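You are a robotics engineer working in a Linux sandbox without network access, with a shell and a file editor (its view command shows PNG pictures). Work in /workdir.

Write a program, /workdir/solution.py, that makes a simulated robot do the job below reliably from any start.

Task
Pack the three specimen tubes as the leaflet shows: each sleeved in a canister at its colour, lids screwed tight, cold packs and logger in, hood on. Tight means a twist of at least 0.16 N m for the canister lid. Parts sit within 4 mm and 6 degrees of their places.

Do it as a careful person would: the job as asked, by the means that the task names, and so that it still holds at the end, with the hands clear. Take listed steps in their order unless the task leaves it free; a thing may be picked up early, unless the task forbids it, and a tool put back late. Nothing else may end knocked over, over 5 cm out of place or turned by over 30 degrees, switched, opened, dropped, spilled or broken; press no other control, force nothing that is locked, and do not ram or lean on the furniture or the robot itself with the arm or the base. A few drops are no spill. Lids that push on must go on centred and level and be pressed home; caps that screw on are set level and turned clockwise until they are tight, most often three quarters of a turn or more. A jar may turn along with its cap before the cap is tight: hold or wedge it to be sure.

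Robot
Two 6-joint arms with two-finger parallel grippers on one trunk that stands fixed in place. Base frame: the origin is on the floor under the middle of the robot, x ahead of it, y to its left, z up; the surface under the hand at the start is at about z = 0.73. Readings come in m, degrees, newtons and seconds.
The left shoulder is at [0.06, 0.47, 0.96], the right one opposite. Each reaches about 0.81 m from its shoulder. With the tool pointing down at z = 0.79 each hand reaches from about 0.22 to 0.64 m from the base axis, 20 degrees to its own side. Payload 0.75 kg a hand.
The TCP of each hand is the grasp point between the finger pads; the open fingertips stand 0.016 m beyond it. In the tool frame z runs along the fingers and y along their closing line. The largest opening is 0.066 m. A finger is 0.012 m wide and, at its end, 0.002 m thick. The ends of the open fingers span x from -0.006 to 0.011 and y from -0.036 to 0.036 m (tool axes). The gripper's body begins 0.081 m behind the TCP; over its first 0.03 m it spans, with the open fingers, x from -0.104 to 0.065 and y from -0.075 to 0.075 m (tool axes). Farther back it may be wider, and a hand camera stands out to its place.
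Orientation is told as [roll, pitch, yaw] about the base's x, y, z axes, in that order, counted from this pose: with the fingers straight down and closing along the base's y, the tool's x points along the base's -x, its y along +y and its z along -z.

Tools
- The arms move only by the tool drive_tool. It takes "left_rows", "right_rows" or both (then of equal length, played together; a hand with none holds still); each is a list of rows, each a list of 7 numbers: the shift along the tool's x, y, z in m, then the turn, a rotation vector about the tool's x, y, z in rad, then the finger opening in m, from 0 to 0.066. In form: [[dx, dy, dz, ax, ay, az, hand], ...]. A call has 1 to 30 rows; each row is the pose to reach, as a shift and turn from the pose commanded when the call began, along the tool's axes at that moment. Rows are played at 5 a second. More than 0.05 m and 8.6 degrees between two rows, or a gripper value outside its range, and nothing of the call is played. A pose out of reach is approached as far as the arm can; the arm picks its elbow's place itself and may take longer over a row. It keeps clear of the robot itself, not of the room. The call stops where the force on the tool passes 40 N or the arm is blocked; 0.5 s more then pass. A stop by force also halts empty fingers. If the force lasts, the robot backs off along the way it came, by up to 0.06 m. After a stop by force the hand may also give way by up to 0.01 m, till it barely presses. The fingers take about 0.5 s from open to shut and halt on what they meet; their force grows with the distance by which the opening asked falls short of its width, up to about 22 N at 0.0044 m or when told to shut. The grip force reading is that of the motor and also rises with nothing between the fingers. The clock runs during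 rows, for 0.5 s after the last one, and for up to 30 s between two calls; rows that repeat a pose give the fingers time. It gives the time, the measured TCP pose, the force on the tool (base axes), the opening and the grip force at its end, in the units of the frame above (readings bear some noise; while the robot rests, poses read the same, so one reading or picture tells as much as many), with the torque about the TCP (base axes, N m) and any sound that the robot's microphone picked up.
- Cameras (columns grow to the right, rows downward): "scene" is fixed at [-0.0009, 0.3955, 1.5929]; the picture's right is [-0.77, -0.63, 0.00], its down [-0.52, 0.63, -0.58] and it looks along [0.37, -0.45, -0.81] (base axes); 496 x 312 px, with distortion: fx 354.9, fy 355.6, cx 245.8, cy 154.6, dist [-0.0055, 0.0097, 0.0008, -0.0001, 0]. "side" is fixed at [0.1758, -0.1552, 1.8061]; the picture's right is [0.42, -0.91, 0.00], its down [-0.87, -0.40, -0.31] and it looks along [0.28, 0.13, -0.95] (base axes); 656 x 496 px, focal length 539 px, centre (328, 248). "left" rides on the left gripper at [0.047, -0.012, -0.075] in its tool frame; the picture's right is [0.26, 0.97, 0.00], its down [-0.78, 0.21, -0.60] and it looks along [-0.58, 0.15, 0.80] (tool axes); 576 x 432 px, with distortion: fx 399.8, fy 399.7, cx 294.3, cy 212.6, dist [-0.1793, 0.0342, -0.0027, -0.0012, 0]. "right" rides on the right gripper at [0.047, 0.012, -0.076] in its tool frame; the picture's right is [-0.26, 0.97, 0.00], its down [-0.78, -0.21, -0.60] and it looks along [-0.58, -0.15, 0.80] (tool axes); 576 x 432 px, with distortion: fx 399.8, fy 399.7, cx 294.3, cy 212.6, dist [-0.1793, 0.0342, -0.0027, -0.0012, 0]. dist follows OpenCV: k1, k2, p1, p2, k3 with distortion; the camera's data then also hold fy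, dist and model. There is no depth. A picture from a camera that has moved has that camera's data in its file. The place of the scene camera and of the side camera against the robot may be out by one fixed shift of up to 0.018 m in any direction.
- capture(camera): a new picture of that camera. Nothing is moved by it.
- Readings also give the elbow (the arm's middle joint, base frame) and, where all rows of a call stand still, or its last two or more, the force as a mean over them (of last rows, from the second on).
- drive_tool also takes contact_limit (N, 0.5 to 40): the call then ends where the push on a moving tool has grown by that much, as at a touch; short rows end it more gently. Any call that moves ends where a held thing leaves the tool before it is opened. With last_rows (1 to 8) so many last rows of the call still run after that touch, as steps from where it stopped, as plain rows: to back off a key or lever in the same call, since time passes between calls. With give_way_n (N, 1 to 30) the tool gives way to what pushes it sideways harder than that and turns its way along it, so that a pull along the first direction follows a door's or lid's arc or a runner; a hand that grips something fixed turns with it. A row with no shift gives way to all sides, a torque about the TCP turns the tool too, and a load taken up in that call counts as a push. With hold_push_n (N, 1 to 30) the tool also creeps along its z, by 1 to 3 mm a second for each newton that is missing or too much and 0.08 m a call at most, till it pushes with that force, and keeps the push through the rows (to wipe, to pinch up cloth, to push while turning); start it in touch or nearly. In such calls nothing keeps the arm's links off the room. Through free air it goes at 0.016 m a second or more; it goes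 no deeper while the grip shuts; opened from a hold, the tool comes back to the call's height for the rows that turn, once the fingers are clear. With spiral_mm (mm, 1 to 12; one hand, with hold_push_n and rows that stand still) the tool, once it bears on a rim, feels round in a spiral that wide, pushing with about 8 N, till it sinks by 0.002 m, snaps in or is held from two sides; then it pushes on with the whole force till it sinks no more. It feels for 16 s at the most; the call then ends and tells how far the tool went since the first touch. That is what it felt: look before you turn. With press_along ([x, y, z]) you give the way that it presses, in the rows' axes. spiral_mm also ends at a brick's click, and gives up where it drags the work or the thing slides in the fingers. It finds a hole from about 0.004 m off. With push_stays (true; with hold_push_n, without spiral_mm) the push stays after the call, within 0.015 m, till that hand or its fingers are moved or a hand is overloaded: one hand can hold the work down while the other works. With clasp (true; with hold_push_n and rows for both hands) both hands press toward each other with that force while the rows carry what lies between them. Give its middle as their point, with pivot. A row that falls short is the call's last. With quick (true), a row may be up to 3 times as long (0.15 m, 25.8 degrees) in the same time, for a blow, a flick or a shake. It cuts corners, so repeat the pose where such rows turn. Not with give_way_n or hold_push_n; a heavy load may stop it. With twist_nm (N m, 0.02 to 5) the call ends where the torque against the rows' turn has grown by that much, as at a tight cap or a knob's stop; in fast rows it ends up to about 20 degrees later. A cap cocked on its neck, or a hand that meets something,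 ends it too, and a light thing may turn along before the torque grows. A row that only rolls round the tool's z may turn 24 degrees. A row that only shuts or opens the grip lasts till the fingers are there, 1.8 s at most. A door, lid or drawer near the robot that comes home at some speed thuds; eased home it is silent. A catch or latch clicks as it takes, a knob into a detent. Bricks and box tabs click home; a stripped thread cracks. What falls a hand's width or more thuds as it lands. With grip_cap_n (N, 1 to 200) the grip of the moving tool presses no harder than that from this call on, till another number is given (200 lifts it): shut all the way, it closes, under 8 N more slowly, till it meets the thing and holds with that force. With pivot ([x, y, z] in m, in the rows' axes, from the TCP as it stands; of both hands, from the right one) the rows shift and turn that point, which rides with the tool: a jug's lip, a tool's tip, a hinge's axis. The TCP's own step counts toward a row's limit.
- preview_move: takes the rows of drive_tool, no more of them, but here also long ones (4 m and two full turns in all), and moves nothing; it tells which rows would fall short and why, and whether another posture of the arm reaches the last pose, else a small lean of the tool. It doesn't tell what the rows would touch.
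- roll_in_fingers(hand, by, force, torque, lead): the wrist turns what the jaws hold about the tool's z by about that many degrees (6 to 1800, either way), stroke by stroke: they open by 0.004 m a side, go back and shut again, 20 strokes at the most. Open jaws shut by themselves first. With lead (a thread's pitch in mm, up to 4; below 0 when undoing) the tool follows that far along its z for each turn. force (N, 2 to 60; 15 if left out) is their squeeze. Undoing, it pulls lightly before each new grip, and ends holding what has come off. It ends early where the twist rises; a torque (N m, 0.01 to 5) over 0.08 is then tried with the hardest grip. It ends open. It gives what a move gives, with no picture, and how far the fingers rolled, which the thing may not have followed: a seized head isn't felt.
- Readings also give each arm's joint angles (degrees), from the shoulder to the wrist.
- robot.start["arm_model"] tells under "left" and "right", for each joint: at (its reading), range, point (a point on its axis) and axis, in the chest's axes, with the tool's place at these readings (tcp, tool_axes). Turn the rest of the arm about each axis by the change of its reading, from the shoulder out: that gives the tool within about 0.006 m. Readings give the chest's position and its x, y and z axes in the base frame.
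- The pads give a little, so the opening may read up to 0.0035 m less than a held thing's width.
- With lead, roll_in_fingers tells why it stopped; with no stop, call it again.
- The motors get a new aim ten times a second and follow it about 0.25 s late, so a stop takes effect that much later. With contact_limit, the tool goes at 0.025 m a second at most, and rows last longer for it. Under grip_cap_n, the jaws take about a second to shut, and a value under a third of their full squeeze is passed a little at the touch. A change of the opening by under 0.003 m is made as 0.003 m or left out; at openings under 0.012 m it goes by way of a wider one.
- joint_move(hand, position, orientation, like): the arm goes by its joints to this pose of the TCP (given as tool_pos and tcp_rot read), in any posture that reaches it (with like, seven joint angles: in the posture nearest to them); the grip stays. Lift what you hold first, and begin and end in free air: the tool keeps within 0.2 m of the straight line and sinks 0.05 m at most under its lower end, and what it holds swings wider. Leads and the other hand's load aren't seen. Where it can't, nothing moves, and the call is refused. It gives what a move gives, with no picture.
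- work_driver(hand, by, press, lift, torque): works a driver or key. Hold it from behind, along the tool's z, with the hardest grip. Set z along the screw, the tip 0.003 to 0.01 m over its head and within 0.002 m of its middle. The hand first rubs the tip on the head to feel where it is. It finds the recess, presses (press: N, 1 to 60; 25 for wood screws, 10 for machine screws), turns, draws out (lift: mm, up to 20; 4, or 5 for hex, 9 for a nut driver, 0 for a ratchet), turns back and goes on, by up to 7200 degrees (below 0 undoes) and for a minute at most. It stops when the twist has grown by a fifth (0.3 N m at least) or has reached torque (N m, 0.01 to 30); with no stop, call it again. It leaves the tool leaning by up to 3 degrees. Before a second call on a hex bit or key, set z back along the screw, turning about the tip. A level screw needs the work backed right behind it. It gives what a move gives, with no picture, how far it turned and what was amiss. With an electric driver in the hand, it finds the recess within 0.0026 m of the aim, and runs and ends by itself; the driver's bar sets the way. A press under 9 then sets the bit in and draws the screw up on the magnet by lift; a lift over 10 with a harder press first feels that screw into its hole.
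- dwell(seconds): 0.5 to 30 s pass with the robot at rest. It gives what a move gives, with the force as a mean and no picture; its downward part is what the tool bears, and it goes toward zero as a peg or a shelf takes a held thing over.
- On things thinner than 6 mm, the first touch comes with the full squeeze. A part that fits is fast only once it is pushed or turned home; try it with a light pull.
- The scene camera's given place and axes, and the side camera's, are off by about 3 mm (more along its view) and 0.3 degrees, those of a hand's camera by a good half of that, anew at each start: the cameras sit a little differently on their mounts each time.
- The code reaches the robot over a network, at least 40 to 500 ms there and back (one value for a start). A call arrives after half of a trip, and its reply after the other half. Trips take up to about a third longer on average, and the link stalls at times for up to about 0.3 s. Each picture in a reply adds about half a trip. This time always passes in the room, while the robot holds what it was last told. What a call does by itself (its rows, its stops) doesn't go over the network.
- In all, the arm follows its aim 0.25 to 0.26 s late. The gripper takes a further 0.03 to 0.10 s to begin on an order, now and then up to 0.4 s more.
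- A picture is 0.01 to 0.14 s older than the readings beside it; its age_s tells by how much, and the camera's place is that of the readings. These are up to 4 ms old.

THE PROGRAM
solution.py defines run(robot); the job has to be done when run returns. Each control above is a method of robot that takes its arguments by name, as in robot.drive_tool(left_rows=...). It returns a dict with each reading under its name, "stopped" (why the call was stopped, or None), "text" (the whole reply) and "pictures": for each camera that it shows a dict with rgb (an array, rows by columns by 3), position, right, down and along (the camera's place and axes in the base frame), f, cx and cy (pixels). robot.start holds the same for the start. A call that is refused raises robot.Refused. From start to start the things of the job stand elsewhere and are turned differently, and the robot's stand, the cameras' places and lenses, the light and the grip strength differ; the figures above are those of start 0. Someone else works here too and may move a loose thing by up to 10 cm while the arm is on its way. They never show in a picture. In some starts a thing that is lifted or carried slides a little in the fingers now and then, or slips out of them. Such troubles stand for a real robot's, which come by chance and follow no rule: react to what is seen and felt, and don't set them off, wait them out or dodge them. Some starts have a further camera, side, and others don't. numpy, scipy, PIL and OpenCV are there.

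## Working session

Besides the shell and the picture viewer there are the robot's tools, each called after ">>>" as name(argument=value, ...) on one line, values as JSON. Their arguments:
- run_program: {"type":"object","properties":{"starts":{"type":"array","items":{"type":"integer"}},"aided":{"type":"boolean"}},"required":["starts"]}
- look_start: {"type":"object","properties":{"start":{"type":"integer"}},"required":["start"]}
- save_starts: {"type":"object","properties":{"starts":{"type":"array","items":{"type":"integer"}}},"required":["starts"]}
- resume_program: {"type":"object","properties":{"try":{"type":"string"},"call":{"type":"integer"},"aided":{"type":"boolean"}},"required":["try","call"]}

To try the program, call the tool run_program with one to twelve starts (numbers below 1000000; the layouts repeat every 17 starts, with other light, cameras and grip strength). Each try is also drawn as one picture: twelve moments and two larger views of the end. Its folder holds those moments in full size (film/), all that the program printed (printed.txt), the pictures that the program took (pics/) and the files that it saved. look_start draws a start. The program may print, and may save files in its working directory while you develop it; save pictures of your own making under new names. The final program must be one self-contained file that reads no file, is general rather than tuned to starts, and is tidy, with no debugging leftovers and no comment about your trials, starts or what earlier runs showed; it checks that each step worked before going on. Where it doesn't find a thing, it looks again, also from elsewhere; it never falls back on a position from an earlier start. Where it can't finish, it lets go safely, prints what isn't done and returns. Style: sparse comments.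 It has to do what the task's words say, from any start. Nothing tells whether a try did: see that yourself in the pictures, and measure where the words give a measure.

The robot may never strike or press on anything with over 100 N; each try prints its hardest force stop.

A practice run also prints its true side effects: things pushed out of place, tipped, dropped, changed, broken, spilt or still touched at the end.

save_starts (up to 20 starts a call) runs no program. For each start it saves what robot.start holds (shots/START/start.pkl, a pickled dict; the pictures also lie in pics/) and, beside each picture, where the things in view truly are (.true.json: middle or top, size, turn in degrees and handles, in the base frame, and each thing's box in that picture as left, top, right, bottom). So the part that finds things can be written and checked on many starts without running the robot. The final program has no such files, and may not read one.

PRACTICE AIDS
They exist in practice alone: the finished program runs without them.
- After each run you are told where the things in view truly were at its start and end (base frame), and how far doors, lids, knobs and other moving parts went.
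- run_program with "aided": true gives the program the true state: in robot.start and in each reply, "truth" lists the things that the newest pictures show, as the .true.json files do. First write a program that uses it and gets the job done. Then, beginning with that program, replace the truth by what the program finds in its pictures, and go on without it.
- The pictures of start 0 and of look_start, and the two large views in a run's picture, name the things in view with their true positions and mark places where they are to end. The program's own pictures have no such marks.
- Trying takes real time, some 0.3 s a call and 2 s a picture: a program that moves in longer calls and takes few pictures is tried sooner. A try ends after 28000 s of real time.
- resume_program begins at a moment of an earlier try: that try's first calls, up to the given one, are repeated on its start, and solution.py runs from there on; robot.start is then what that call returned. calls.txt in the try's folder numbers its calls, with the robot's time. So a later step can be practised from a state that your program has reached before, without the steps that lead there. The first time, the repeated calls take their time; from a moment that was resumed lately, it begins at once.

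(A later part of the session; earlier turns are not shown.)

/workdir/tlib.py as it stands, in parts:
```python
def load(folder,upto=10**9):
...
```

```bash
cd /workdir && sed -n 1108,1150p runs/023_start82/notes.txt | sed 's/  */ /g' | cut -c1-220; echo ------; sed -n 300,480p runs/023_start87/notes.txt | grep -v "orient\|^servo" | sed 's/  */ /g' | cut -c1-200; cat pv.py; cat rn.py | head -30
```

```text
servo left [-0.19 -0.02 0.1 -0.09 -0.12 0. ] [ 1. -1. 1. -1. 1. 1.] [-0.2 -1. -0.4 -0.1 -0. -0.2]
move right 63 [ 60.41 43.06 -46.05 8.91 81.56 -129.81]
#506 drive_tool 
#507 drive_tool 
#508 drive_tool 
servo right [-0.32 0.27 -0.51 0.49 0.62 -0.07] [ 1. 1. -1. 1. 1. -1.] [ 1.2 -1.1 0.1 -0.1 0.6 -0.1]
move left 19 [-23.72 31.86 -3.92 -66.93 92.79 8.73]
#509 drive_tool 
servo left [-0.01 -0.12 0.47 -0.05 -0.2 -0.06] [-1. 1. -1. -1. -1. 1.] [-1. 0.2 -1.1 0.2 0.3 0.2]
#510 capture left
#511 capture right
measure cold pack 2 0.54 376 [-0.2 0.1 -0.1 -0.5 -0.2 -0. ] (-185.5 81.5 235.0 | yaw -168.4 tilt 60.8)
orient cold pack (-185.5 81.5 235.0 | yaw -168.4 tilt 60.8) [ 0. -3.5] [ 1.5 -4. ]
#512 drive_tool 
servo left [-0.05 -0.01 -0.02 0.22 -0.14 -0.09] [-1. 1. 1. -1. -1. 1.] [-0.1 -0.1 -0.7 0.2 -0.1 -0. ]
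#513 drive_tool 
grasp cold pack 17.3
#514 drive_tool 
#515 drive_tool 
 unwedge [-0.2 3.5 -3.6] [ 0.5 -1.3 2. ] 0.0173 None
#516 drive_tool stopped in row 11 (right hand): the force on the tool passed its limit at 40 N (the readings are from after the stop); the commanded pose is now the measured one
 gave -1 [0.1 0.4 0.4]
 gave -1 [0.1 0.4 0.4]
 gave -1 [0.1 0.4 0.4]
#517 drive_tool 
SETBACK stopped in row 11 (right hand): the force on the tool passed its limit at 40 N (the readings are from after the stop); the commanded pose is now the measured one 
#518 drive_tool 
#519 drive_tool 
plan cold pack 1.3 held goal
move left 24 [-35. 34.05 0.35 -51.6 42.27 -82.7 ]
#520 drive_tool 
SETBACK the left hand is off its course 
#521 drive_tool 
#522 drive_tool 
#523 drive_tool 
plan cold pack 1.3 held goal
#524 joint_move 
move left 4 [-35. 34.05 0.35 -51.6 42.27 -82.7 ]
#525 drive_tool 
servo left [-0.08 -0.04 0.21 -0.17 0.04 0.19] [ 1. 1. 1. -1. -1. 1.] [-1.6 -0.2 -0.5 -0. 0.1 -0.2]
#526 joint_move 
move right 36 [ 71.92 48.14 -39.58 -32.9 86.89 23.33]
#527 drive_tool 
------
settle left [-3.2 4.9 -8.6]
#94 drive_tool 
settle left [-2.3 3.3 -8.4]
#95 drive_tool 
 down to 0 miss [ -2.58 4.59 -14.28] [ 0.2 -2.4 15. ] None
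#96 drive_tool 
settle left [-2.9 2.6 -8.2]
#97 drive_tool 
settle left [-2.9 2.6 -8.1]
#98 drive_tool 
settle left [-3. 2.7 -7.9]
#99 drive_tool 
 down to 0 miss [ -3.31 3.96 -13.77] [-4.2 7.6 10.5] None
#100 drive_tool 
settle left [-1. 4.1 -7.8]
#101 drive_tool 
settle left [-1.1 4.1 -7.7]
#102 drive_tool 
settle left [-1. 4. -7.7]
#103 drive_tool 
 down to 0 miss [ -1.7 5.24 -13.07] [ 0.8 -1.4 13.5] None
#104 drive_tool 
#105 capture left
measure canister 1 0.4 371 [ 1.3 -0.3 -14.6 -0.2 -0.8 0.5] (-157.7 54.9 39.8 | yaw -89.4 tilt 1.1)
#106 drive_tool 
settle left [-1.6 1.3 -7.4]
#107 drive_tool 
settle left [-1.8 2. -7.3]
#108 drive_tool 
settle left [-1.8 2.3 -7.3]
#109 drive_tool 
 down to 0 miss [ -2.49 5.31 -13.28] [ 2. -3.3 14.5] None
#110 drive_tool 
settle left [-1.3 3.8 -7.5]
#111 drive_tool 
settle left [-1.6 2.8 -6.6]
#112 drive_tool 
settle left [-1.8 2.9 -6.4]
#113 drive_tool 
 down to 0 miss [ -2.05 4.03 -11.89] [-0.8 2.1 12.9] None
#114 drive_tool 
settle left [-3.9 2.8 -6. ]
#115 drive_tool 
settle left [-3.9 2.8 -5.8]
#116 drive_tool 
settle left [-3.8 2.7 -5.8]
#117 drive_tool 
 down to 0 miss [ -4.08 3.47 -11.67] [ 1.5 0.4 11.9] None
#118 drive_tool 
settle left [-2.6 2.1 -5.8]
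#119 drive_tool 
settle left [-2.8 2.4 -5.8]
#120 drive_tool 
settle left [-2.8 2.3 -5.5]
#121 drive_tool 
 down to 0 miss [ -3.12 3.61 -10.8 ] [ 2.5 -5. 12.4] None
#122 drive_tool 
settle left [-1.2 4.9 -5.1]
#123 drive_tool 
settle left [-1.1 4.5 -5.1]
#124 drive_tool 
settle left [-1. 4.3 -5. ]
#125 drive_tool 
 down to 0 miss [-0.94 5.17 -9.78] [ 3.1 -7.3 12.3] None
#126 drive_tool 
SETBACK the canister does not go in 
#127 drive_tool 
plan canister 3.2 held spot
move left 5 [-61.74 60.41 -49.51 -2.5 71.94 27.58]
#128 drive_tool 
put canister left 1 (-160.0 55.0 41.0 | yaw -90.0 tilt 0.0) rise 0 tilt 7
#129 capture left
measure canister 1 0.28 417 [-0.5 -0.2 -7.7 -4.4 -0.8 -0.2] (-162.3 58.0 43.1 | yaw -90.0 tilt 3.7)
#130 drive_tool 
settle left [ 1.1 2. -4.3]
#131 drive_tool 
settle left [ 0.8 2.4 -4.2]
#132 drive_tool 
settle left [ 0.7 2.7 -4.2]
#133 drive_tool 
 down to 0 miss [-0.06 3.8 -9.99] [-3.8 7.7 12.4] None
#134 drive_tool 
#135 capture left
measure canister 1 0.35 406 [ 0.6 1. -10.4 1.3 -0.1 -0. ] (-159.8 57.6 44.3 | yaw -89.8 tilt 1.3)
#136 drive_tool 
settle left [ 0.4 1.7 -4.2]
#137 drive_tool 
settle left [ 0.4 2.1 -4.1]
#138 drive_tool 
settle left [ 0.3 2.4 -4.2]
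#139 drive_tool 
 down to 0 miss [-0.66 4.39 -8.11] [ 1.6 -1.7 12.5] None
#140 drive_tool 
settle left [ 1.3 1.2 -2.4]
#141 drive_tool 
settle left [ 0.9 2.1 -1.8]
#142 drive_tool 
settle left [ 0.7 1.2 -1.1]
#143 drive_tool 
 down to 0 miss [-0.17 2.98 -4.86] [-6.2 10.7 8.1] None
#144 drive_tool 
#145 drive_tool 
#146 capture left
left canister 0.52 234 [ 2.3 4. -1.8 -2.8 -0.4 0.3]
move left 6 [-64.81 46.4 -44.96 9.34 92.86 30.66]
#147 drive_tool 
#148 capture left
move left 29 [ -71.43 51.37 -52.42 5.01 80.8 -101.45]
#149 drive_tool 
#150 drive_tool 
SETBACK the left hand is off its course 
#151 drive_tool 
plan canister 0.6 goal
#152 joint_move 
move left 30 [-11.31 -29.33 23.81 0. 95.52 -11.31]
#153 drive_tool 
#154 drive_tool 
move right 24 [ 55.68 37.93 -16.97 -1. 71.3 -32.89]
#155 drive_tool 
#156 capture right
pick canister right 0.75 221 [-0.4 0.9 1.6 1.5 0.1 -0.1] (-158.1 60.0 40.8 | yaw -89.8 tilt 1.4) tilt 3
#157 drive_tool 
at grip [ 0.3 0.2 0.3 -0.1 0.1 -0. ] [ 0.5 1.2 -0.9]
#158 drive_tool 
grasp canister 45.1
#159 drive_tool 
#160 capture right
measure canister 1 0.6 426 [-0.1 0.5 0.4 1.9 0.2 0.5] (-157.4 60.8 62.4 | yaw -89.4 tilt 0.8)
plan canister 0.3 held goal
move right 29 [ 37.14 52.99 -45.81 2.33 84.42 38.49]
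#161 drive_tool 
#162 drive_tool 
move left 23 [-46.1 34.07 -3.61 -61.45 31.11 7.68]
#163 drive_tool 
SETBACK the left hand is off its course 
#164 drive_tool 
#165 drive_tool 
plan canister 0.3 held goal
move right 2 [ 37.14 52.99 -45.81 2.33 84.42 38.49]
#166 drive_tool 
put canister right 2 (0.0 0.0 61.0 | yaw 180.0 tilt 0.0) rise 4 tilt 2
#167 capture right
#168 capture left
# pv.py folder call...: pictures of capture calls, tiled
import sys,glob,pickle,cv2,numpy as np
f='runs/'+sys.argv[1]; st,log=pickle.load(open(f+'/log.pkl','rb'))
files=sorted(glob.glob(f+'/pics/*.png'),key=lambda x:int(x.split('/')[-1].split('_')[0])); files=[x for x in files if not x.split('/')[-1].startswith('000_')]
F=dict(zip([i+1 for i,l in enumerate(log) if l[0]=='capture'],files)); ims=[]
for k in map(int,sys.argv[2:]):
    im=cv2.imread(F[k]); im=(255*(im/255.)**.7).astype(np.uint8); cv2.putText(im,str(k),(5,25),0,.8,(0,255,255),2); ims.append(im)
c=2 if len(ims) in(2,4) else 3 if len(ims)>1 else 1
while len(ims)%c: ims.append(0*ims[0])
im=np.vstack([np.hstack(ims[i:i+c]) for i in range(0,len(ims),c)])
if c==3: im=cv2.resize(im,None,fx=.8,fy=.8,interpolation=cv2.INTER_AREA)
cv2.imwrite('o.png',im)
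# rn.py folder [tail]: replay a run's replies through the present sources
import sys,types,build,traceback
M=types.ModuleType('M'); sys.modules['M']=M; exec(build.source(),M.__dict__)
r=M.Replay(sys.argv[1])
try: M.run_final(M.Rec(r))
except M.Done as e: print('ended',e)
except BaseException: traceback.print_exc()
N=[n for n in M.NOTES if not n.startswith(('servo','seed','move','settle','#'))]
print('\n'.join(n[:200] for n in N[-int(sys.argv[2]):])); print([n for n in N if n.startswith(('gone','SETB','lose'))])
```

```bash
cd /workdir && cat > /tmp/lg.py <<'EOF'
import sys,pickle,numpy as np
st,log=pickle.load(open('runs/'+sys.argv[1]+'/log.pkl','rb'))
for k in map(int,sys.argv[2:]):
    l=log[k-1]
    name,opts,rep=l[0],l[1],l[2]
    print('#',k,name,{a:(len(b) if isinstance(b,list) else b) for a,b in opts.items()})
    print('   ',rep['text'][:900].replace('\n',' | '))
EOF
python /tmp/lg.py 023_start82 514 515 516 517 518 519 520 521; echo; python /tmp/lg.py 023_start87 147 149 150 151 152 162 163 164 165
```

```text
# 514 drive_tool {'right_rows': 2, 'grip_cap_n': 200}
    clock: 1418.2 | left_tool_pos: [0.3432, 0.0833, 0.9621] | left_tcp_rot: [-70.1, 20.4, -30.3] | left_wrist_force: [0.0, 0.6, 0.1] | left_mean force: [0.37, -0.21, 0.23] | left_moment: [0.02, -0.13, 0.12] | left_width: 0.0173 | left_grip_force: 32.8 | left_joint angles: [30.7, 31.7, 0.0, 90.1, 70.6, 85.8, -10.7] | left_elbow: [0.239, 0.3639, 1.1841] | right_tool_pos: [0.3243, 0.0555, 0.9614] | right_tcp_rot: [-14.7, -0.1, -170.4] | right_wrist_force: [3.4, 5.7, 2.1] | right_mean force: [2.32, 4.44, 0.69] | right_moment: [-0.18, 0.06, 0.02] | right_width: 0.066 | right_grip_force: 0.0 | right_joint angles: [60.1, 43.3, 0.0, 43.4, 9.4, 82.0, -129.9] | right_elbow: [0.184, -0.2541, 1.1379] | right joints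 allow a turn about the tool's z of: [300.0, -40.0] | chest position: [0.0001, -0.0001, 0.9599] | chest axes: [[1.0, 0.0, 0.0], [0.0, 1.0, 0.0], [0.0, 0.0, 1.0]]
# 515 drive_tool {'right_rows': 25}
    clock: 1424.1 | left_tool_pos: [0.3412, 0.0809, 0.9635] | left_tcp_rot: [-70.2, 21.4, -30.2] | left_wrist_force: [0.5, -1.3, 2.0] | left_moment: [0.16, 0.01, 0.17] | left_width: 0.0173 | left_grip_force: 33.1 | left_joint angles: [31.1, 31.7, 0.0, 90.0, 71.0, 85.9, -9.5] | left_elbow: [0.2379, 0.3632, 1.1839] | right_tool_pos: [0.3192, 0.053, 0.9604] | right_tcp_rot: [-28.5, -1.3, -169.5] | right_wrist_force: [-0.2, 3.5, -3.6] | right_moment: [-0.06, -0.16, -0.14] | right_width: 0.066 | right_grip_force: 0.1 | right_joint angles: [56.9, 33.8, 0.0, 63.9, 22.5, 63.5, -140.1] | right_elbow: [0.1779, -0.289, 1.176] | right joints allow a turn about the tool's z of: [310.0, -30.0] | chest position: [0.0001, -0.0001, 0.9599] | chest axes: [[1.0, 0.0, 0.0], [0.0, 1.0, 0.0], [0.0, 0.0, 1.0]]
# 516 drive_tool {'right_rows': 11}
    clock: 1427.4 | left_tool_pos: [0.331, 0.0712, 0.9654] | left_tcp_rot: [-70.8, 21.1, -31.6] | left_wrist_force: [1.1, 0.0, 0.0] | left_moment: [0.01, -0.05, 0.04] | left_width: 0.0173 | left_grip_force: 32.6 | left_joint angles: [32.7, 31.7, 0.0, 89.9, 71.7, 85.7, -9.6] | left_elbow: [0.235, 0.3569, 1.184] | right_tool_pos: [0.3094, 0.0378, 0.9695] | right_tcp_rot: [-26.4, -4.5, -167.4] | right_wrist_force: [0.1, 0.4, 0.4] | right_moment: [-0.13, 0.11, 0.06] | right_width: 0.066 | right_grip_force: 0.0 | right_joint angles: [56.4, 32.5, 0.0, 63.9, 23.2, 69.2, -140.7] | right_elbow: [0.1772, -0.294, 1.1811] | right joints allow a turn about the tool's z of: [310.0, -30.0] | chest position: [0.0001, -0.0001, 0.9599] | chest axes: [[1.0, 0.0, 0.0], [0.0, 1.0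, 0.0], [0.0, 0.0, 1.0]] | stops so far: 1, the hardest at 40 N | stopped in row 11 (right hand): the force on the tool passed its limit at 40 N (the readings are from after the
# 517 drive_tool {'left_rows': 5, 'grip_cap_n': 200}
    clock: 1429.2 | left_tool_pos: [0.3309, 0.0713, 0.9653] | left_tcp_rot: [-70.8, 21.1, -31.6] | left_wrist_force: [1.4, -0.9, 0.0] | left_mean force: [0.6, -0.59, -0.45] | left_moment: [0.02, -0.01, 0.04] | left_width: 0.0173 | left_grip_force: 32.6 | left_joint angles: [32.7, 31.7, 0.0, 89.9, 71.6, 85.7, -9.7] | left_elbow: [0.235, 0.3569, 1.184] | right_tool_pos: [0.3093, 0.0379, 0.9694] | right_tcp_rot: [-26.4, -4.5, -167.4] | right_wrist_force: [-0.1, -0.7, 1.7] | right_mean force: [0.43, 0.28, 0.58] | right_moment: [-0.11, 0.09, 0.05] | right_width: 0.066 | right_grip_force: 0.0 | right_joint angles: [56.4, 32.5, 0.0, 63.9, 23.2, 69.2, -140.7] | right_elbow: [0.1772, -0.294, 1.1811] | left joints allow a turn about the tool's z of: [160.0, -180.0] | chest position: [0.0001, -0.0001, 0.9599] | chest axes: [[1.0, 0.0, 0.0], [0.0, 1.0, 0.0], [0.0, 0.0, 1.0]] | stops so far: 1, the hardest at 40 N
# 518 drive_tool {'left_rows': 5, 'grip_cap_n': 200}
    clock: 1431.2 | left_tool_pos: [0.3308, 0.0713, 0.9652] | left_tcp_rot: [-70.8, 21.1, -31.6] | left_wrist_force: [0.8, -1.0, -0.5] | left_mean force: [0.62, -0.49, -0.57] | left_moment: [0.01, -0.04, 0.04] | left_width: 0.0173 | left_grip_force: 33.5 | left_joint angles: [32.7, 31.7, 0.0, 89.9, 71.6, 85.7, -9.7] | left_elbow: [0.235, 0.3569, 1.184] | right_tool_pos: [0.3092, 0.038, 0.9693] | right_tcp_rot: [-26.4, -4.4, -167.4] | right_wrist_force: [0.6, 0.7, 0.5] | right_mean force: [0.13, 0.12, 0.58] | right_moment: [-0.11, 0.07, 0.04] | right_width: 0.066 | right_grip_force: 0.0 | right_joint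 angles: [56.4, 32.5, 0.0, 63.9, 23.2, 69.2, -140.7] | right_elbow: [0.1772, -0.294, 1.1811] | left joints allow a turn about the tool's z of: [160.0, -180.0] | chest position: [0.0001, -0.0001, 0.9599] | chest axes: [[1.0, 0.0, 0.0], [0.0, 1.0, 0.0], [0.0, 0.0, 1.0]] | stops so far: 1, the hardest at 40 N
# 519 drive_tool {'right_rows': 9}
    clock: 1433.8 | left_tool_pos: [0.3314, 0.072, 0.9683] | left_tcp_rot: [-71.1, 20.6, -31.8] | left_wrist_force: [-0.3, 0.9, 0.1] | left_moment: [-0.07, 0.05, -0.1] | left_width: 0.0173 | left_grip_force: 32.7 | left_joint angles: [32.6, 31.4, 0.0, 90.0, 71.7, 86.0, -10.0] | left_elbow: [0.2349, 0.3582, 1.1849] | right_tool_pos: [0.3096, 0.0391, 1.0142] | right_tcp_rot: [-25.9, -4.7, -167.5] | right_wrist_force: [-2.2, -3.9, -2.9] | right_moment: [0.14, -0.05, -0.04] | right_width: 0.066 | right_grip_force: 0.2 | right_joint angles: [56.5, 32.9, 0.0, 54.5, 22.0, 77.9, -136.8] | right_elbow: [0.1781, -0.2929, 1.1799] | right joints allow a turn about the tool's z of: [310.0, -30.0] | chest position: [0.0001, -0.0001, 0.9599] | chest axes: [[1.0, 0.0, 0.0], [0.0, 1.0, 0.0], [0.0, 0.0, 1.0]] | stops so far: 1, the hardest at 40 N
# 520 drive_tool {'left_rows': 26}
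    clock: 1440.2 | left_tool_pos: [0.426, 0.0609, 0.8498] | left_tcp_rot: [-3.9, 39.8, 81.4] | left_wrist_force: [-3.4, 2.0, -3.0] | left_moment: [0.02, -0.09, 0.17] | left_width: 0.0173 | left_grip_force: 33.0 | left_joint angles: [37.1, 34.5, 0.0, 90.2, 51.4, 42.6, 84.6] | left_elbow: [0.2349, 0.338, 1.1739] | right_tool_pos: [0.3097, 0.0397, 1.0157] | right_tcp_rot: [-26.0, -4.6, -167.4] | right_wrist_force: [-2.5, -2.3, -2.2] | right_moment: [0.11, -0.04, -0.04] | right_width: 0.066 | right_grip_force: 0.2 | right_joint angles: [56.5, 32.8, 0.0, 54.3, 21.9, 78.0, -136.8] | right_elbow: [0.177, -0.2931, 1.1801] | left joints allow a turn about the tool's z of: [260.0, -90.0] | chest position: [0.0001, -0.0001, 0.9599] | chest axes: [[1.0, 0.0, 0.0], [0.0, 1.0, 0.0], [0.0, 0.0, 1.0]] | stops so far: 1, the hardest at 40 N
# 521 drive_tool {'left_rows': 5, 'grip_cap_n': 200}
    clock: 1442.1 | left_tool_pos: [0.4264, 0.0607, 0.8504] | left_tcp_rot: [-4.0, 39.8, 81.3] | left_wrist_force: [-2.7, 1.9, -0.2] | left_mean force: [-2.95, 1.59, -1.82] | left_moment: [-0.03, -0.1, 0.1] | left_width: 0.0173 | left_grip_force: 33.4 | left_joint angles: [37.1, 34.5, 0.0, 90.1, 51.4, 42.6, 84.6] | left_elbow: [0.2349, 0.338, 1.1739] | right_tool_pos: [0.3097, 0.0398, 1.016] | right_tcp_rot: [-26.0, -4.6, -167.4] | right_wrist_force: [-1.8, -2.6, -1.4] | right_mean force: [-1.12, -1.58, -1.37] | right_moment: [0.1, -0.04, -0.06] | right_width: 0.066 | right_grip_force: 0.1 | right_joint angles: [56.5, 32.8, 0.0, 54.3, 21.9, 78.0, -136.8] | right_elbow: [0.177, -0.2931, 1.1801] | left joints allow a turn about the tool's z of: [260.0, -90.0] | chest position: [0.0001, -0.0001, 0.9599] | chest axes: [[1.0, 0.0, 0.0], [0.0, 1.0, 0.0], [0.0, 0.0, 1.0]] | stops so far: 1, the hardest at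 40 N

# 147 drive_tool {'left_rows': 8}
    clock: 300.1 | left_tool_pos: [0.3188, -0.0072, 0.9138] | left_tcp_rot: [5.7, 8.9, -94.9] | left_wrist_force: [-1.1, 3.7, 0.6] | left_moment: [0.0, -0.06, -0.01] | left_width: 0.066 | left_grip_force: 0.0 | left_joint angles: [64.9, 46.7, 0.0, 45.7, -9.4, 92.5, -30.5] | left_elbow: [0.1702, 0.235, 1.1229] | right_tool_pos: [0.2606, -0.4303, 1.0811] | right_tcp_rot: [0.1, -0.2, 0.0] | right_wrist_force: [0.0, 0.1, 0.6] | right_moment: [-0.02, -0.02, 0.0] | right_width: 0.059 | right_grip_force: 0.0 | right_joint angles: [11.2, -29.3, 0.0, 113.5, 0.0, 95.6, 11.2] | right_elbow: [-0.0332, -0.488, 1.2509] | left joints allow a turn about the tool's z of: [140.0, -200.0] | chest position: [0.0001, -0.0, 0.9599] | chest axes: [[1.0, 0.0, 0.0], [0.0, 1.0, 0.0], [0.0, 0.0, 1.0]]
# 149 drive_tool {'left_rows': 30}
    clock: 306.9 | left_tool_pos: [0.2693, -0.099, 0.8887] | left_tcp_rot: [-9.2, -3.2, 29.7] | left_wrist_force: [-3.3, 11.8, -1.3] | left_moment: [-0.08, 0.01, -0.03] | left_width: 0.066 | left_grip_force: 0.1 | left_joint angles: [71.4, 53.6, 0.0, 37.4, -4.9, 80.6, 101.2] | left_elbow: [0.1481, 0.208, 1.0901] | right_tool_pos: [0.2606, -0.4303, 1.0811] | right_tcp_rot: [0.1, -0.2, 0.0] | right_wrist_force: [0.7, -0.1, 0.1] | right_moment: [-0.03, -0.01, 0.03] | right_width: 0.059 | right_grip_force: 0.0 | right_joint angles: [11.2, -29.3, 0.0, 113.5, 0.0, 95.6, 11.2] | right_elbow: [-0.0332, -0.488, 1.2509] | left joints allow a turn about the tool's z of: [270.0, -70.0] | chest position: [0.0001, -0.0, 0.9599] | chest axes: [[1.0, 0.0, 0.0], [0.0, 1.0, 0.0], [0.0, 0.0, 1.0]]
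# 150 drive_tool {'left_rows': 1}
    clock: 307.7 | left_tool_pos: [0.2689, -0.0981, 0.8893] | left_tcp_rot: [-9.1, -3.2, 29.7] | left_wrist_force: [4.7, -13.8, 0.6] | left_moment: [0.05, 0.03, 0.04] | left_width: 0.066 | left_grip_force: 0.0 | left_joint angles: [71.4, 53.3, 0.0, 37.7, -4.9, 80.7, 101.2] | left_elbow: [0.148, 0.2081, 1.0909] | right_tool_pos: [0.2606, -0.4303, 1.0811] | right_tcp_rot: [0.1, -0.2, 0.0] | right_wrist_force: [-1.2, -0.2, 0.1] | right_moment: [-0.01, 0.0, -0.01] | right_width: 0.059 | right_grip_force: 0.1 | right_joint angles: [11.2, -29.3, 0.0, 113.5, 0.0, 95.6, 11.2] | right_elbow: [-0.0332, -0.488, 1.2509] | left joints allow a turn about the tool's z of: [270.0, -70.0] | chest position: [0.0001, -0.0, 0.9599] | chest axes: [[1.0, 0.0, 0.0], [0.0, 1.0, 0.0], [0.0, 0.0, 1.0]]
# 151 drive_tool {'left_rows': 9}
    clock: 310.0 | left_tool_pos: [0.266, -0.0864, 0.9528] | left_tcp_rot: [-10.3, -3.1, 29.9] | left_wrist_force: [2.4, -7.2, 2.8] | left_moment: [0.15, 0.07, -0.01] | left_width: 0.066 | left_grip_force: 0.0 | left_joint angles: [71.4, 47.6, 0.0, 36.5, -5.0, 86.3, 100.9] | left_elbow: [0.144, 0.2221, 1.1178] | right_tool_pos: [0.2606, -0.4303, 1.0811] | right_tcp_rot: [0.1, -0.2, 0.0] | right_wrist_force: [0.2, -0.6, 0.8] | right_moment: [0.02, -0.01, -0.01] | right_width: 0.059 | right_grip_force: 0.2 | right_joint angles: [11.2, -29.3, 0.0, 113.5, 0.0, 95.6, 11.2] | right_elbow: [-0.0332, -0.488, 1.2509] | left joints allow a turn about the tool's z of: [270.0, -70.0] | chest position: [0.0001, -0.0, 0.9599] | chest axes: [[1.0, 0.0, 0.0], [0.0, 1.0, 0.0], [0.0, 0.0, 1.0]]
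# 152 joint_move {'hand': 'left', 'position': 3, 'orientation': 3, 'like': 7}
    clock: 311.2 | left_tool_pos: [0.2657, -0.0859, 0.9513] | left_tcp_rot: [-10.1, -3.2, 29.9] | left_wrist_force: [-0.2, -3.3, 1.9] | left_moment: [0.17, 0.01, 0.02] | left_width: 0.066 | left_grip_force: 0.0 | left_joint angles: [71.4, 47.6, 0.0, 36.8, -5.0, 86.3, 100.9] | left_elbow: [0.144, 0.2221, 1.1178] | right_tool_pos: [0.2606, -0.4303, 1.0811] | right_tcp_rot: [0.1, -0.2, 0.0] | right_wrist_force: [-0.2, 0.8, 0.7] | right_moment: [-0.01, 0.01, 0.01] | right_width: 0.059 | right_grip_force: 0.0 | right_joint angles: [11.2, -29.3, 0.0, 113.5, 0.0, 95.6, 11.2] | right_elbow: [-0.0332, -0.488, 1.2509] | chest position: [0.0001, -0.0, 0.9599] | chest axes: [[1.0, 0.0, 0.0], [0.0, 1.0, 0.0], [0.0, 0.0, 1.0]]
# 162 drive_tool {'right_rows': 1}
    clock: 339.9 | left_tool_pos: [0.2604, 0.4295, 1.0766] | left_tcp_rot: [0.2, 1.0, 0.0] | left_wrist_force: [-0.4, -0.5, -0.4] | left_moment: [-0.05, 0.0, -0.02] | left_width: 0.066 | left_grip_force: 0.1 | left_joint angles: [11.4, -28.5, 0.0, 113.9, 0.0, 95.7, 11.4] | left_elbow: [-0.0289, 0.4881, 1.252] | right_tool_pos: [0.5067, -0.1215, 0.8586] | right_tcp_rot: [0.7, 2.7, -1.5] | right_wrist_force: [-4.9, -4.5, -2.1] | right_moment: [0.04, -0.05, 0.04] | right_width: 0.0451 | right_grip_force: 22.2 | right_joint angles: [37.2, 52.6, 0.0, 44.5, 2.3, 84.6, 38.4] | right_elbow: [0.2791, -0.3038, 1.095] | right joints allow a turn about the tool's z of: [130.0, -210.0] | chest position: [0.0001, -0.0, 0.9599] | chest axes: [[1.0, 0.0, 0.0], [0.0, 1.0, 0.0], [0.0, 0.0, 1.0]]
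# 163 drive_tool {'left_rows': 25}
    clock: 345.8 | left_tool_pos: [0.4075, -0.0215, 0.8728] | left_tcp_rot: [-47.2, -9.7, -2.3] | left_wrist_force: [2.5, -3.5, -3.5] | left_moment: [0.02, -0.09, 0.06] | left_width: 0.066 | left_grip_force: 0.1 | left_joint angles: [46.1, 35.9, 0.0, 86.6, 61.1, 31.0, -7.5] | left_elbow: [0.2151, 0.308, 1.168] | right_tool_pos: [0.5072, -0.1212, 0.8604] | right_tcp_rot: [0.8, 2.6, -1.5] | right_wrist_force: [-3.8, -2.2, -1.3] | right_moment: [0.07, -0.07, 0.03] | right_width: 0.0451 | right_grip_force: 21.6 | right_joint angles: [37.2, 52.6, 0.0, 44.1, 2.3, 84.8, 38.4] | right_elbow: [0.2791, -0.3038, 1.095] | left joints allow a turn about the tool's z of: [160.0, -180.0] | chest position: [0.0001, -0.0, 0.9599] | chest axes: [[1.0, 0.0, 0.0], [0.0, 1.0, 0.0], [0.0, 0.0, 1.0]]
# 164 drive_tool {'left_rows': 9}
    clock: 348.2 | left_tool_pos: [0.4085, -0.024, 0.942] | left_tcp_rot: [-49.0, -10.8, -2.1] | left_wrist_force: [0.7, 0.4, 2.5] | left_moment: [0.07, 0.08, -0.13] | left_width: 0.066 | left_grip_force: 0.1 | left_joint angles: [46.1, 29.7, 0.0, 83.9, 52.9, 35.0, 2.7] | left_elbow: [0.199, 0.326, 1.1912] | right_tool_pos: [0.5073, -0.1211, 0.8606] | right_tcp_rot: [0.8, 2.6, -1.5] | right_wrist_force: [-2.9, -2.7, -0.6] | right_moment: [0.02, -0.05, 0.01] | right_width: 0.0451 | right_grip_force: 22.3 | right_joint angles: [37.2, 52.6, 0.0, 44.1, 2.3, 84.8, 38.4] | right_elbow: [0.2791, -0.3038, 1.095] | left joints allow a turn about the tool's z of: [170.0, -170.0] | chest position: [0.0001, -0.0, 0.9599] | chest axes: [[1.0, 0.0, 0.0], [0.0, 1.0, 0.0], [0.0, 0.0, 1.0]]
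# 165 drive_tool {'right_rows': 5, 'grip_cap_n': 200}
    clock: 349.8 | left_tool_pos: [0.4085, -0.024, 0.9416] | left_tcp_rot: [-49.0, -10.8, -2.1] | left_wrist_force: [0.3, 0.5, 1.8] | left_mean force: [0.46, -0.2, 1.96] | left_moment: [0.05, 0.07, -0.13] | left_width: 0.066 | left_grip_force: 0.1 | left_joint angles: [46.1, 29.7, 0.0, 83.9, 52.9, 35.0, 2.7] | left_elbow: [0.199, 0.326, 1.1912] | right_tool_pos: [0.5073, -0.1211, 0.8607] | right_tcp_rot: [0.9, 2.5, -1.5] | right_wrist_force: [-3.4, -2.3, -0.3] | right_mean force: [-2.99, -2.07, -0.93] | right_moment: [0.02, -0.08, -0.03] | right_width: 0.0451 | right_grip_force: 22.1 | right_joint angles: [37.2, 52.6, 0.0, 44.0, 2.3, 84.9, 38.4] | right_elbow: [0.2791, -0.3038, 1.095] | right joints allow a turn about the tool's z of: [130.0, -210.0] | chest position: [0.0001, -0.0, 0.9599] | chest axes: [[1.0, 0.0, 0.0], [0.0, 1.0, 0.0], [0.0, 0.0, 1.0]]
```

```bash
cd /workdir && sed -n 262,302p runs/023_start87/notes.txt | grep -v "orient\|^servo" | sed 's/  */ /g' | cut -c1-200; cat src/a_kin.py
```

```text
#79 drive_tool 
settle left [ -1.5 4.1 -11.6]
#80 drive_tool 
settle left [ -1.7 3.9 -11.4]
#81 drive_tool 
 down to 0 miss [ -2.6 5.33 -16.86] [-5.1 10.5 6.8] None
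#82 drive_tool 
#83 capture left
measure canister 1 0.4 380 [ 1. -0.3 -17.3 0.4 -0.8 0.1] (-158.0 53.7 40.4 | yaw -89.8 tilt 1.0)
#84 drive_tool 
settle left [ -0.8 3.3 -10.6]
#85 drive_tool 
settle left [ -1.2 4. -10.6]
#86 drive_tool 
settle left [-1.4 3.3 -9.9]
#87 drive_tool 
 down to 0 miss [ -2.09 4.55 -15.77] [-3.5 5.7 10.3] None
#88 drive_tool 
settle left [-0.8 5. -9.3]
#89 drive_tool 
settle left [-0.9 5.2 -9.1]
#90 drive_tool 
settle left [-0.9 4.4 -9.4]
#91 drive_tool 
 down to 0 miss [ -1.28 5.92 -14.27] [-0.2 -2.2 13.8] None
#92 drive_tool 
settle left [-3.6 5.5 -8.4]
#93 drive_tool 
settle left [-3.2 4.9 -8.6]
#94 drive_tool 
"""Packs three specimen tubes into the shipper, in the order of the leaflet.

The world frame has its origin on the table under the middle of the tray. Lengths are in m, except in the shapes.
"""
import copy
import functools
import itertools
import math

import cv2
import numpy as np
from scipy.spatial.transform import Rotation

DEG, MM = math.pi / 180, 0.001
EYE = np.eye(3)
EX, EY, EZ = EYE


class Setback(Exception):
    """A step did not work and may be tried again."""


# A fit or a plan that breaks down numerically counts as a setback, too.
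TROUBLES = (Setback, ValueError, LookupError)


# ---------------------------------------------------------------- geometry

def vec(*a):
    return np.array(a, float)


def norm(v):
    return np.sqrt(np.sum(np.square(v), -1))


def unit(v):
    return v / np.maximum(norm(v), 1e-12)[..., None]


def spin(axis, angle):
    R = np.zeros(np.shape(angle) + (3, 3))
    i, j = (axis + 1) % 3, (axis + 2) % 3
    R[..., axis, axis] = 1
    R[..., i, i] = R[..., j, j] = np.cos(angle)
    R[..., j, i], R[..., i, j] = np.sin(angle), -np.sin(angle)
    return R


def rx(angle):
    return spin(0, angle)


def ry(angle):
    return spin(1, angle)


def rz(angle):
    return spin(2, angle)


def rot(v):
    return cv2.Rodrigues(np.asarray(v, float))[0]


def rotvec(R):
    return Rotation.from_matrix(R).as_rotvec()


def between(a, b):
    return np.arccos(np.clip(np.sum(a * b, -1), -1, 1))


def pose(p=(0, 0, 0), R=EYE):
    T = np.zeros(np.broadcast_shapes(np.shape(p)[:-1], np.shape(R)[:-2]) + (4, 4))
    T[..., :3, :3], T[..., :3, 3], T[..., 3, 3] = R, p, 1
    return T


def inv(T):
    R = T[..., :3, :3].swapaxes(-1, -2)
    return pose(-(R @ T[..., :3, 3:])[..., 0], R)


def apply(T, pts):
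    if np.ndim(pts) == 1:
        return T[..., :3, :3] @ pts + T[..., :3, 3]
    return pts @ T[..., :3, :3].swapaxes(-1, -2) + T[..., None, :3, 3]


def shifted(T, d):
    return pose(T[..., :3, 3] + d, T[..., :3, :3])


def backed(T, distance):
    return shifted(T, -distance * T[..., :3, 2])


def nudged(T, d):
    """T shifted by d[:3] and turned by d[3:] about its own origin, in world axes."""
    return pose(T[:3, 3] + d[:3], rot(d[3:]) @ T[:3, :3])


def gap(A, B):
    """The nudge that takes B to A."""
    return np.r_[A[:3, 3] - B[:3, 3], rotvec(A[:3, :3] @ B[:3, :3].T)]


def turned(T, centre, R):
    return pose(centre - R @ centre, R) @ T


def levelled(T, axis):
    """T turned the shortest way until its given axis points up."""
    up = T[:3, :3] @ axis
    return nudged(T, np.r_[0, 0, 0, unit(np.cross(up, EZ)) * between(up, EZ)])


def grid(*axes):
    return np.stack(np.meshgrid(*axes, indexing='ij'), -1).reshape(-1, len(axes))


# ---------------------------------------------------------------- arm kinematics, in the shoulder's frame

DOWN = np.diag([-1.0, 1, -1])
FLANGE = np.array([[0.0, 0, 1], [0, 1, 0], [-1, 0, 0]])
UPPER, FORE, TOOL = vec(0.06, 0, 0.3), 0.3, 0.1998
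UPPER_LEN, UPPER_LEAN = norm(UPPER), math.atan2(0.06, 0.3)
Q_LOW = vec(-110, -75, -67, -165, 6, -165) * DEG
Q_HIGH = vec(110, 69.3, 80, 165, 118, 165) * DEG
Q_RESERVE = vec(8, 5, 14, 12, 8, 12) * DEG


def from_rpy(rpy):
    r, p, y = np.asarray(rpy) * DEG
    return rz(y) @ ry(p) @ rx(r) @ DOWN


def to_rpy(R):
    return Rotation.from_matrix(R @ DOWN).as_euler('xyz', degrees=True)


def chain(q):
    """Tool pose, a point on each joint's axis, and these axes."""
    R1 = rz(q[..., 0])
    R2 = R1 @ ry(q[..., 1])
    R3 = R2 @ ry(q[..., 2])
    R4 = R3 @ rx(q[..., 3])
    R5 = R4 @ ry(q[..., 4])
    R = R5 @ rx(q[..., 5]) @ FLANGE
    elbow = R2 @ UPPER
    wrist = elbow + FORE * R3[..., 0]
    points = np.stack([0 * elbow, 0 * elbow, elbow, wrist, wrist, wrist], -2)
    axes = np.stack([R1[..., 2], R1[..., 1], R1[..., 1], R3[..., 0], R4[..., 1], R5[..., 0]], -2)
    return pose(wrist + TOOL * R[..., 2], R), points, axes


def fk(q):
    return chain(q)[0]


def twists(axes, points, at):
    """How a pose at the point at is nudged by turns about these axes."""
    return np.vstack([np.cross(axes, at - points).T, axes.T])


def ik(T):
    """Joint angles with the elbow up; nan out of reach."""
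    w = T[..., :3, 3] - TOOL * T[..., :3, 2]
    d = norm(w)
    with np.errstate(invalid='ignore'):
        lift = np.arccos((UPPER_LEN ** 2 + d * d - FORE ** 2) / (2 * UPPER_LEN * d))
        bend = np.arccos((d * d - UPPER_LEN ** 2 - FORE ** 2) / (2 * UPPER_LEN * FORE))
    q1 = np.arctan2(w[..., 1], w[..., 0])
    q2 = np.arctan2(norm(w[..., :2]), w[..., 2]) - lift - UPPER_LEAN
    q3 = bend + UPPER_LEAN - math.pi / 2
    M = ry(-q2 - q3) @ rz(-q1) @ T[..., :3, :3] @ FLANGE.T
    return np.stack([q1, q2, q3, np.arctan2(M[..., 1, 0], -M[..., 2, 0]), np.arccos(np.clip(M[..., 0, 0], -1, 1)),
                     np.arctan2(M[..., 0, 1], M[..., 0, 2])], -1)


def weight_torques(q, load):
    """Torque of the arm's own weight and of a load (kg) on each joint."""
    T, points, axes = chain(q)
    elbow, wrist = points[..., 2, :], points[..., 3, :]
    masses = ((0.8, 0.7 * elbow, 2), (0.75, 0.45 * elbow + 0.55 * wrist, 3), (0.1, wrist + 0.04 * T[..., :3, 2], 5),
              (0.65, apply(T, vec(-0.025, 0, -0.1)), 6), (load, T[..., :3, 3], 6))
    return sum(np.sum(axes * np.cross(at[..., None, :] - points, -9.81 * mass * EZ), -1) * (np.arange(6) < joints)
               for mass, at, joints in masses)


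def leaning(heading, tilt, roll=0.0):
    """Tool axes with the fingers pointing toward heading, tilt off the vertical."""
    return rz(heading) @ ry(-tilt) @ DOWN @ rz(roll)
```

```bash
cd /workdir && sed -n 228,264p runs/023_start87/notes.txt | grep -v "orient\|^servo" | sed 's/  */ /g' | cut -c1-200; grep -n "capture" runs/023_start87/notes.txt | sed -n 14,26p
```

```text
#63 drive_tool 
#64 drive_tool 
#65 capture right
#66 capture left
left canister 0.67 250 [-0.6 0.4 -0.9 0.1 -0.1 0.2]
plan canister 3.2 spot
move left 42 [-40.34 30.24 -2.37 6.54 55.57 -44.51]
#67 drive_tool 
#68 drive_tool 
#69 capture left
pick canister left 0.61 253 [ 0.4 0.4 -1. 0.4 -0.3 0.2] (-49.9 290.3 39.9 | yaw -0.1 tilt 0.7) tilt 7
#70 drive_tool 
at grip [ 0.5 0.9 0.1 -0. 0. -0.1] [-2.4 1.9 -1.3]
#71 drive_tool 
grasp canister 45.1
#72 drive_tool 
#73 capture left
measure canister 1 0.4 450 [ 0. 0.2 -0.3 0.3 -0.2 0.2] (-50.6 292.1 59.6 | yaw 0.3 tilt 1.1)
plan canister 3.2 held spot
move right 18 [ 11.31 -29.33 23.81 0. 95.52 11.31]
#74 drive_tool 
move left 32 [-61.74 60.41 -49.51 -2.5 71.94 27.58]
#75 drive_tool 
#76 drive_tool 
put canister left 1 (-160.0 55.0 41.0 | yaw -90.0 tilt 0.0) rise 0 tilt 7
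#77 capture left
measure canister 1 0.42 355 [ 1.1 -0.3 -18.6 1.5 -1. 0. ] (-159.3 53.5 41.7 | yaw -90.2 tilt 1.6)
#78 drive_tool 
settle left [ -1.1 3.8 -11.8]
#79 drive_tool 
settle left [ -1.5 4.1 -11.6]
69:#31 capture left
74:#33 capture left
79:#35 capture left
83:#37 capture left
87:#39 capture left
91:#41 capture left
95:#43 capture left
194:#47 capture right
202:#51 capture right
213:#55 capture right
214:#56 capture left
218:#58 capture right
219:#59 capture left
```

```bash
cd /workdir && cat > /tmp/os.py <<'EOF'
import sys,pickle,numpy as np,glob
for f in sorted(glob.glob('runs/02[23]_start*'))[:24:3]+['runs/023_start82','runs/023_start88']:
    st,log=pickle.load(open(f+'/log.pkl','rb'))
    prev=st; s=''
    for k,(name,opts,rep) in enumerate(l[:3] for l in log):
        if not isinstance(rep,dict) or 'left_tool_pos' not in rep: continue
        if rep.get('stopped') and name=='drive_tool':
            o='left' if 'right_rows' in opts else 'right'
            nxt=next(l[2] for l in log[k+1:] if isinstance(l[2],dict) and 'left_tool_pos' in l[2])
            s+=' #%d %s %s'%(k+1,rep['stopped'].split(':')[1][5:12],np.round((np.array(nxt[o+'_tool_pos'])-prev[o+'_tool_pos'])*1000).astype(int))
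        prev=rep
    print(f,s)
EOF
python /tmp/os.py
```

```text
runs/022_start64  #334 torque  [0 0 0] #344 torque  [0 0 0] #405 torque  [0 0 0] #417 torque  [0 0 0] #492 torque  [0 0 0] #501 torque  [0 0 0]
runs/022_start67  #357 torque  [0 0 0] #368 torque  [0 0 0] #461 torque  [0 0 0] #471 torque  [0 0 0] #544 torque  [0 0 0] #553 torque  [0 0 0]
runs/022_start70  #335 torque  [0 0 0] #346 torque  [0 0 0] #406 torque  [0 0 0] #417 torque  [0 0 0] #481 torque  [0 0 0] #491 torque  [0 0 0]
runs/022_start73  #320 torque  [0 0 0] #332 torque  [0 0 0] #407 torque  [0 0 0] #420 torque  [0 0 0] #482 torque  [0 0 0] #492 torque  [0 0 0]
runs/023_start76  #317 torque  [0 0 0] #326 torque  [0 0 0] #399 torque  [0 0 0] #410 torque  [0 0 0] #473 torque  [0 0 0] #482 torque  [0 0 0]
runs/023_start79  #351 torque  [0 0 0] #361 torque  [0 0 0] #437 torque  [0 0 0] #448 torque  [0 0 0] #523 torque  [0 0 0] #534 torque  [0 0 0]
runs/023_start82  #300 torque  [0 0 0] #311 torque  [0 0 0] #381 torque  [0 0 0] #393 torque  [0 0 0] #468 torque  [0 0 0] #478 torque  [0 0 0] #516 force o [-10 -10   2]
runs/023_start86  #358 torque  [0 0 0] #368 torque  [0 0 0] #425 torque  [0 0 0] #435 torque  [0 0 0] #497 torque  [0 0 0] #507 torque  [0 0 0]
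runs/023_start82  #300 torque  [0 0 0] #311 torque  [0 0 0] #381 torque  [0 0 0] #393 torque  [0 0 0] #468 torque  [0 0 0] #478 torque  [0 0 0] #516 force o [-10 -10   2]
runs/023_start88  #375 torque  [0 0 0] #385 torque  [0 0 0] #446 torque  [0 0 0] #456 torque  [0 0 0] #518 torque  [0 0 0] #529 torque  [0 0 0] #573 held th [0 0 0]
```

```bash
cd /workdir && python pv.py 023_start87 69 73 77 129 && grep -h "^measure" runs/02[23]_start*/notes.txt | awk '{k=$2; n=$3; m=$4; if ($2=="cold"||$3=="tube"){n=$4;m=$5}; if(n==1){c[k]++; if(m<0.45) l[k]++; if (m<0.35) ll[k]++}} END{for(k in c) print k,c[k],l[k],ll[k]}'; grep -h "^measure" runs/0[12][0-9]_start*/notes.txt | sed 's/  */ /g; s/\[ /[/' | awk '{n=$3; m=$4; if ($2=="cold"||$3=="tube"){n=$4;m=$5}; if(n==1 && m<0.45 && m>0.3) print}' | awk -F'[][]' '{split($2,a," "); d=sqrt(a[1]^2+a[2]^2+a[3]^2); if (d>4) print}' | cut -c1-150 | tail -60
```

```text
logger 24  
canister 142 86 21
lid 72 1 
red 24 1 
yellow 24 1 
cold 96 20 14
hood 25 19 10
green 25 4 
sleeve 116 42 14
measure canister 1 0.37 425 [0.7 -0. -5.3 1.2 -0.3 -0.3] (-159.8 25.8 53.5 | yaw -0.1 tilt 1.2)
measure logger 1 0.39 83 [-2.1 -3.9 -1.5 -4.8 1. -0.6] (-157.6 -63.8 69.9 | yaw -91.3 tilt 5.0)
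measure cold pack 1 0.39 80 [-0.3 -4.6 0.5 -0.7 -0.4 -0.8] (-154.8 -345.6 72.6 | yaw -90.8 tilt 2.7)
measure cold pack 1 0.35 100 [-1.2 -4.5 -3.1 -2.5 -0.1 -0.1] (-97.9 -227.7 69.2 | yaw -90.7 tilt 4.2)
measure canister 1 0.33 413 [1. 0.1 -5.8 1.2 -0.5 0.1] (-159.8 84.5 48.2 | yaw -89.7 tilt 1.2)
measure canister 1 0.32 412 [1. 0.1 -5.8 1.2 -0.5 0.5] (-160.0 84.3 45.8 | yaw -89.6 tilt 1.3)
measure canister 1 0.32 415 [1. 0. -5.9 1. -0.4 0.1] (-158.8 85.2 49.3 | yaw -90.0 tilt 1.1)
measure cold pack 1 0.38 92 [-1.5 -2. -3.4 -0.8 -0.8 0.9] (-99.0 -228.8 69.3 | yaw -89.3 tilt 1.0)
measure hood 1 0.37 131 [1.7 -3.3 3.7 -1.2 -2.8 0.4] (40.8 -298.6 95.9 | yaw 90.2 tilt 3.1)
measure cold pack 1 0.34 342 [3.3 3. 2.3 1.6 0.7 0.2] (-121.6 -476.7 34.3 | yaw 27.8 tilt 92.1)
measure cold pack 1 0.4 81 [-1.6 -2.6 -2.6 -1.5 -0.2 0. ] (-98.3 -344.2 70.8 | yaw -90.7 tilt 1.3)
measure cold pack 1 0.35 326 [0.9 2.4 3.5 2.1 1. -0.6] (-94.0 -480.3 32.4 | yaw 23.1 tilt 92.1)
measure green tube 1 0.34 81 [-3.8 -3.7 -0.5 -1.7 1.5 0.1] (100.3 365.7 100.4 | yaw -89.5 tilt 2.2)
measure canister 1 0.42 411 [0.6 -0.2 -4.1 0.7 -0.1 -0.1] (-158.9 25.9 51.0 | yaw 0.0 tilt 0.8)
measure cold pack 1 0.37 89 [-1.7 -2.7 -3.1 -0.8 -0.2 0.4] (-98.4 -229.1 68.0 | yaw -89.5 tilt 0.8)
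measure cold pack 1 0.42 72 [-1. -1.9 3.5 -3.1 -0.8 -0.7] (-191.6 -344.0 74.1 | yaw 102.1 tilt 3.1)
measure cold pack 1 0.34 76 [-0.4 -4.2 -1.6 -1.9 -0.2 0.7] (-100.7 -345.3 71.3 | yaw -89.2 tilt 3.7)
measure canister 1 0.42 355 [1.1 -0.3 -18.6 1.5 -1. 0. ] (-159.3 53.5 41.7 | yaw -90.2 tilt 1.6)
measure canister 1 0.4 380 [1. -0.3 -17.3 0.4 -0.8 0.1] (-158.0 53.7 40.4 | yaw -89.8 tilt 1.0)
measure canister 1 0.4 371 [1.3 -0.3 -14.6 -0.2 -0.8 0.5] (-157.7 54.9 39.8 | yaw -89.4 tilt 1.1)
measure canister 1 0.35 406 [0.6 1. -10.4 1.3 -0.1 -0. ] (-159.8 57.6 44.3 | yaw -89.8 tilt 1.3)
```

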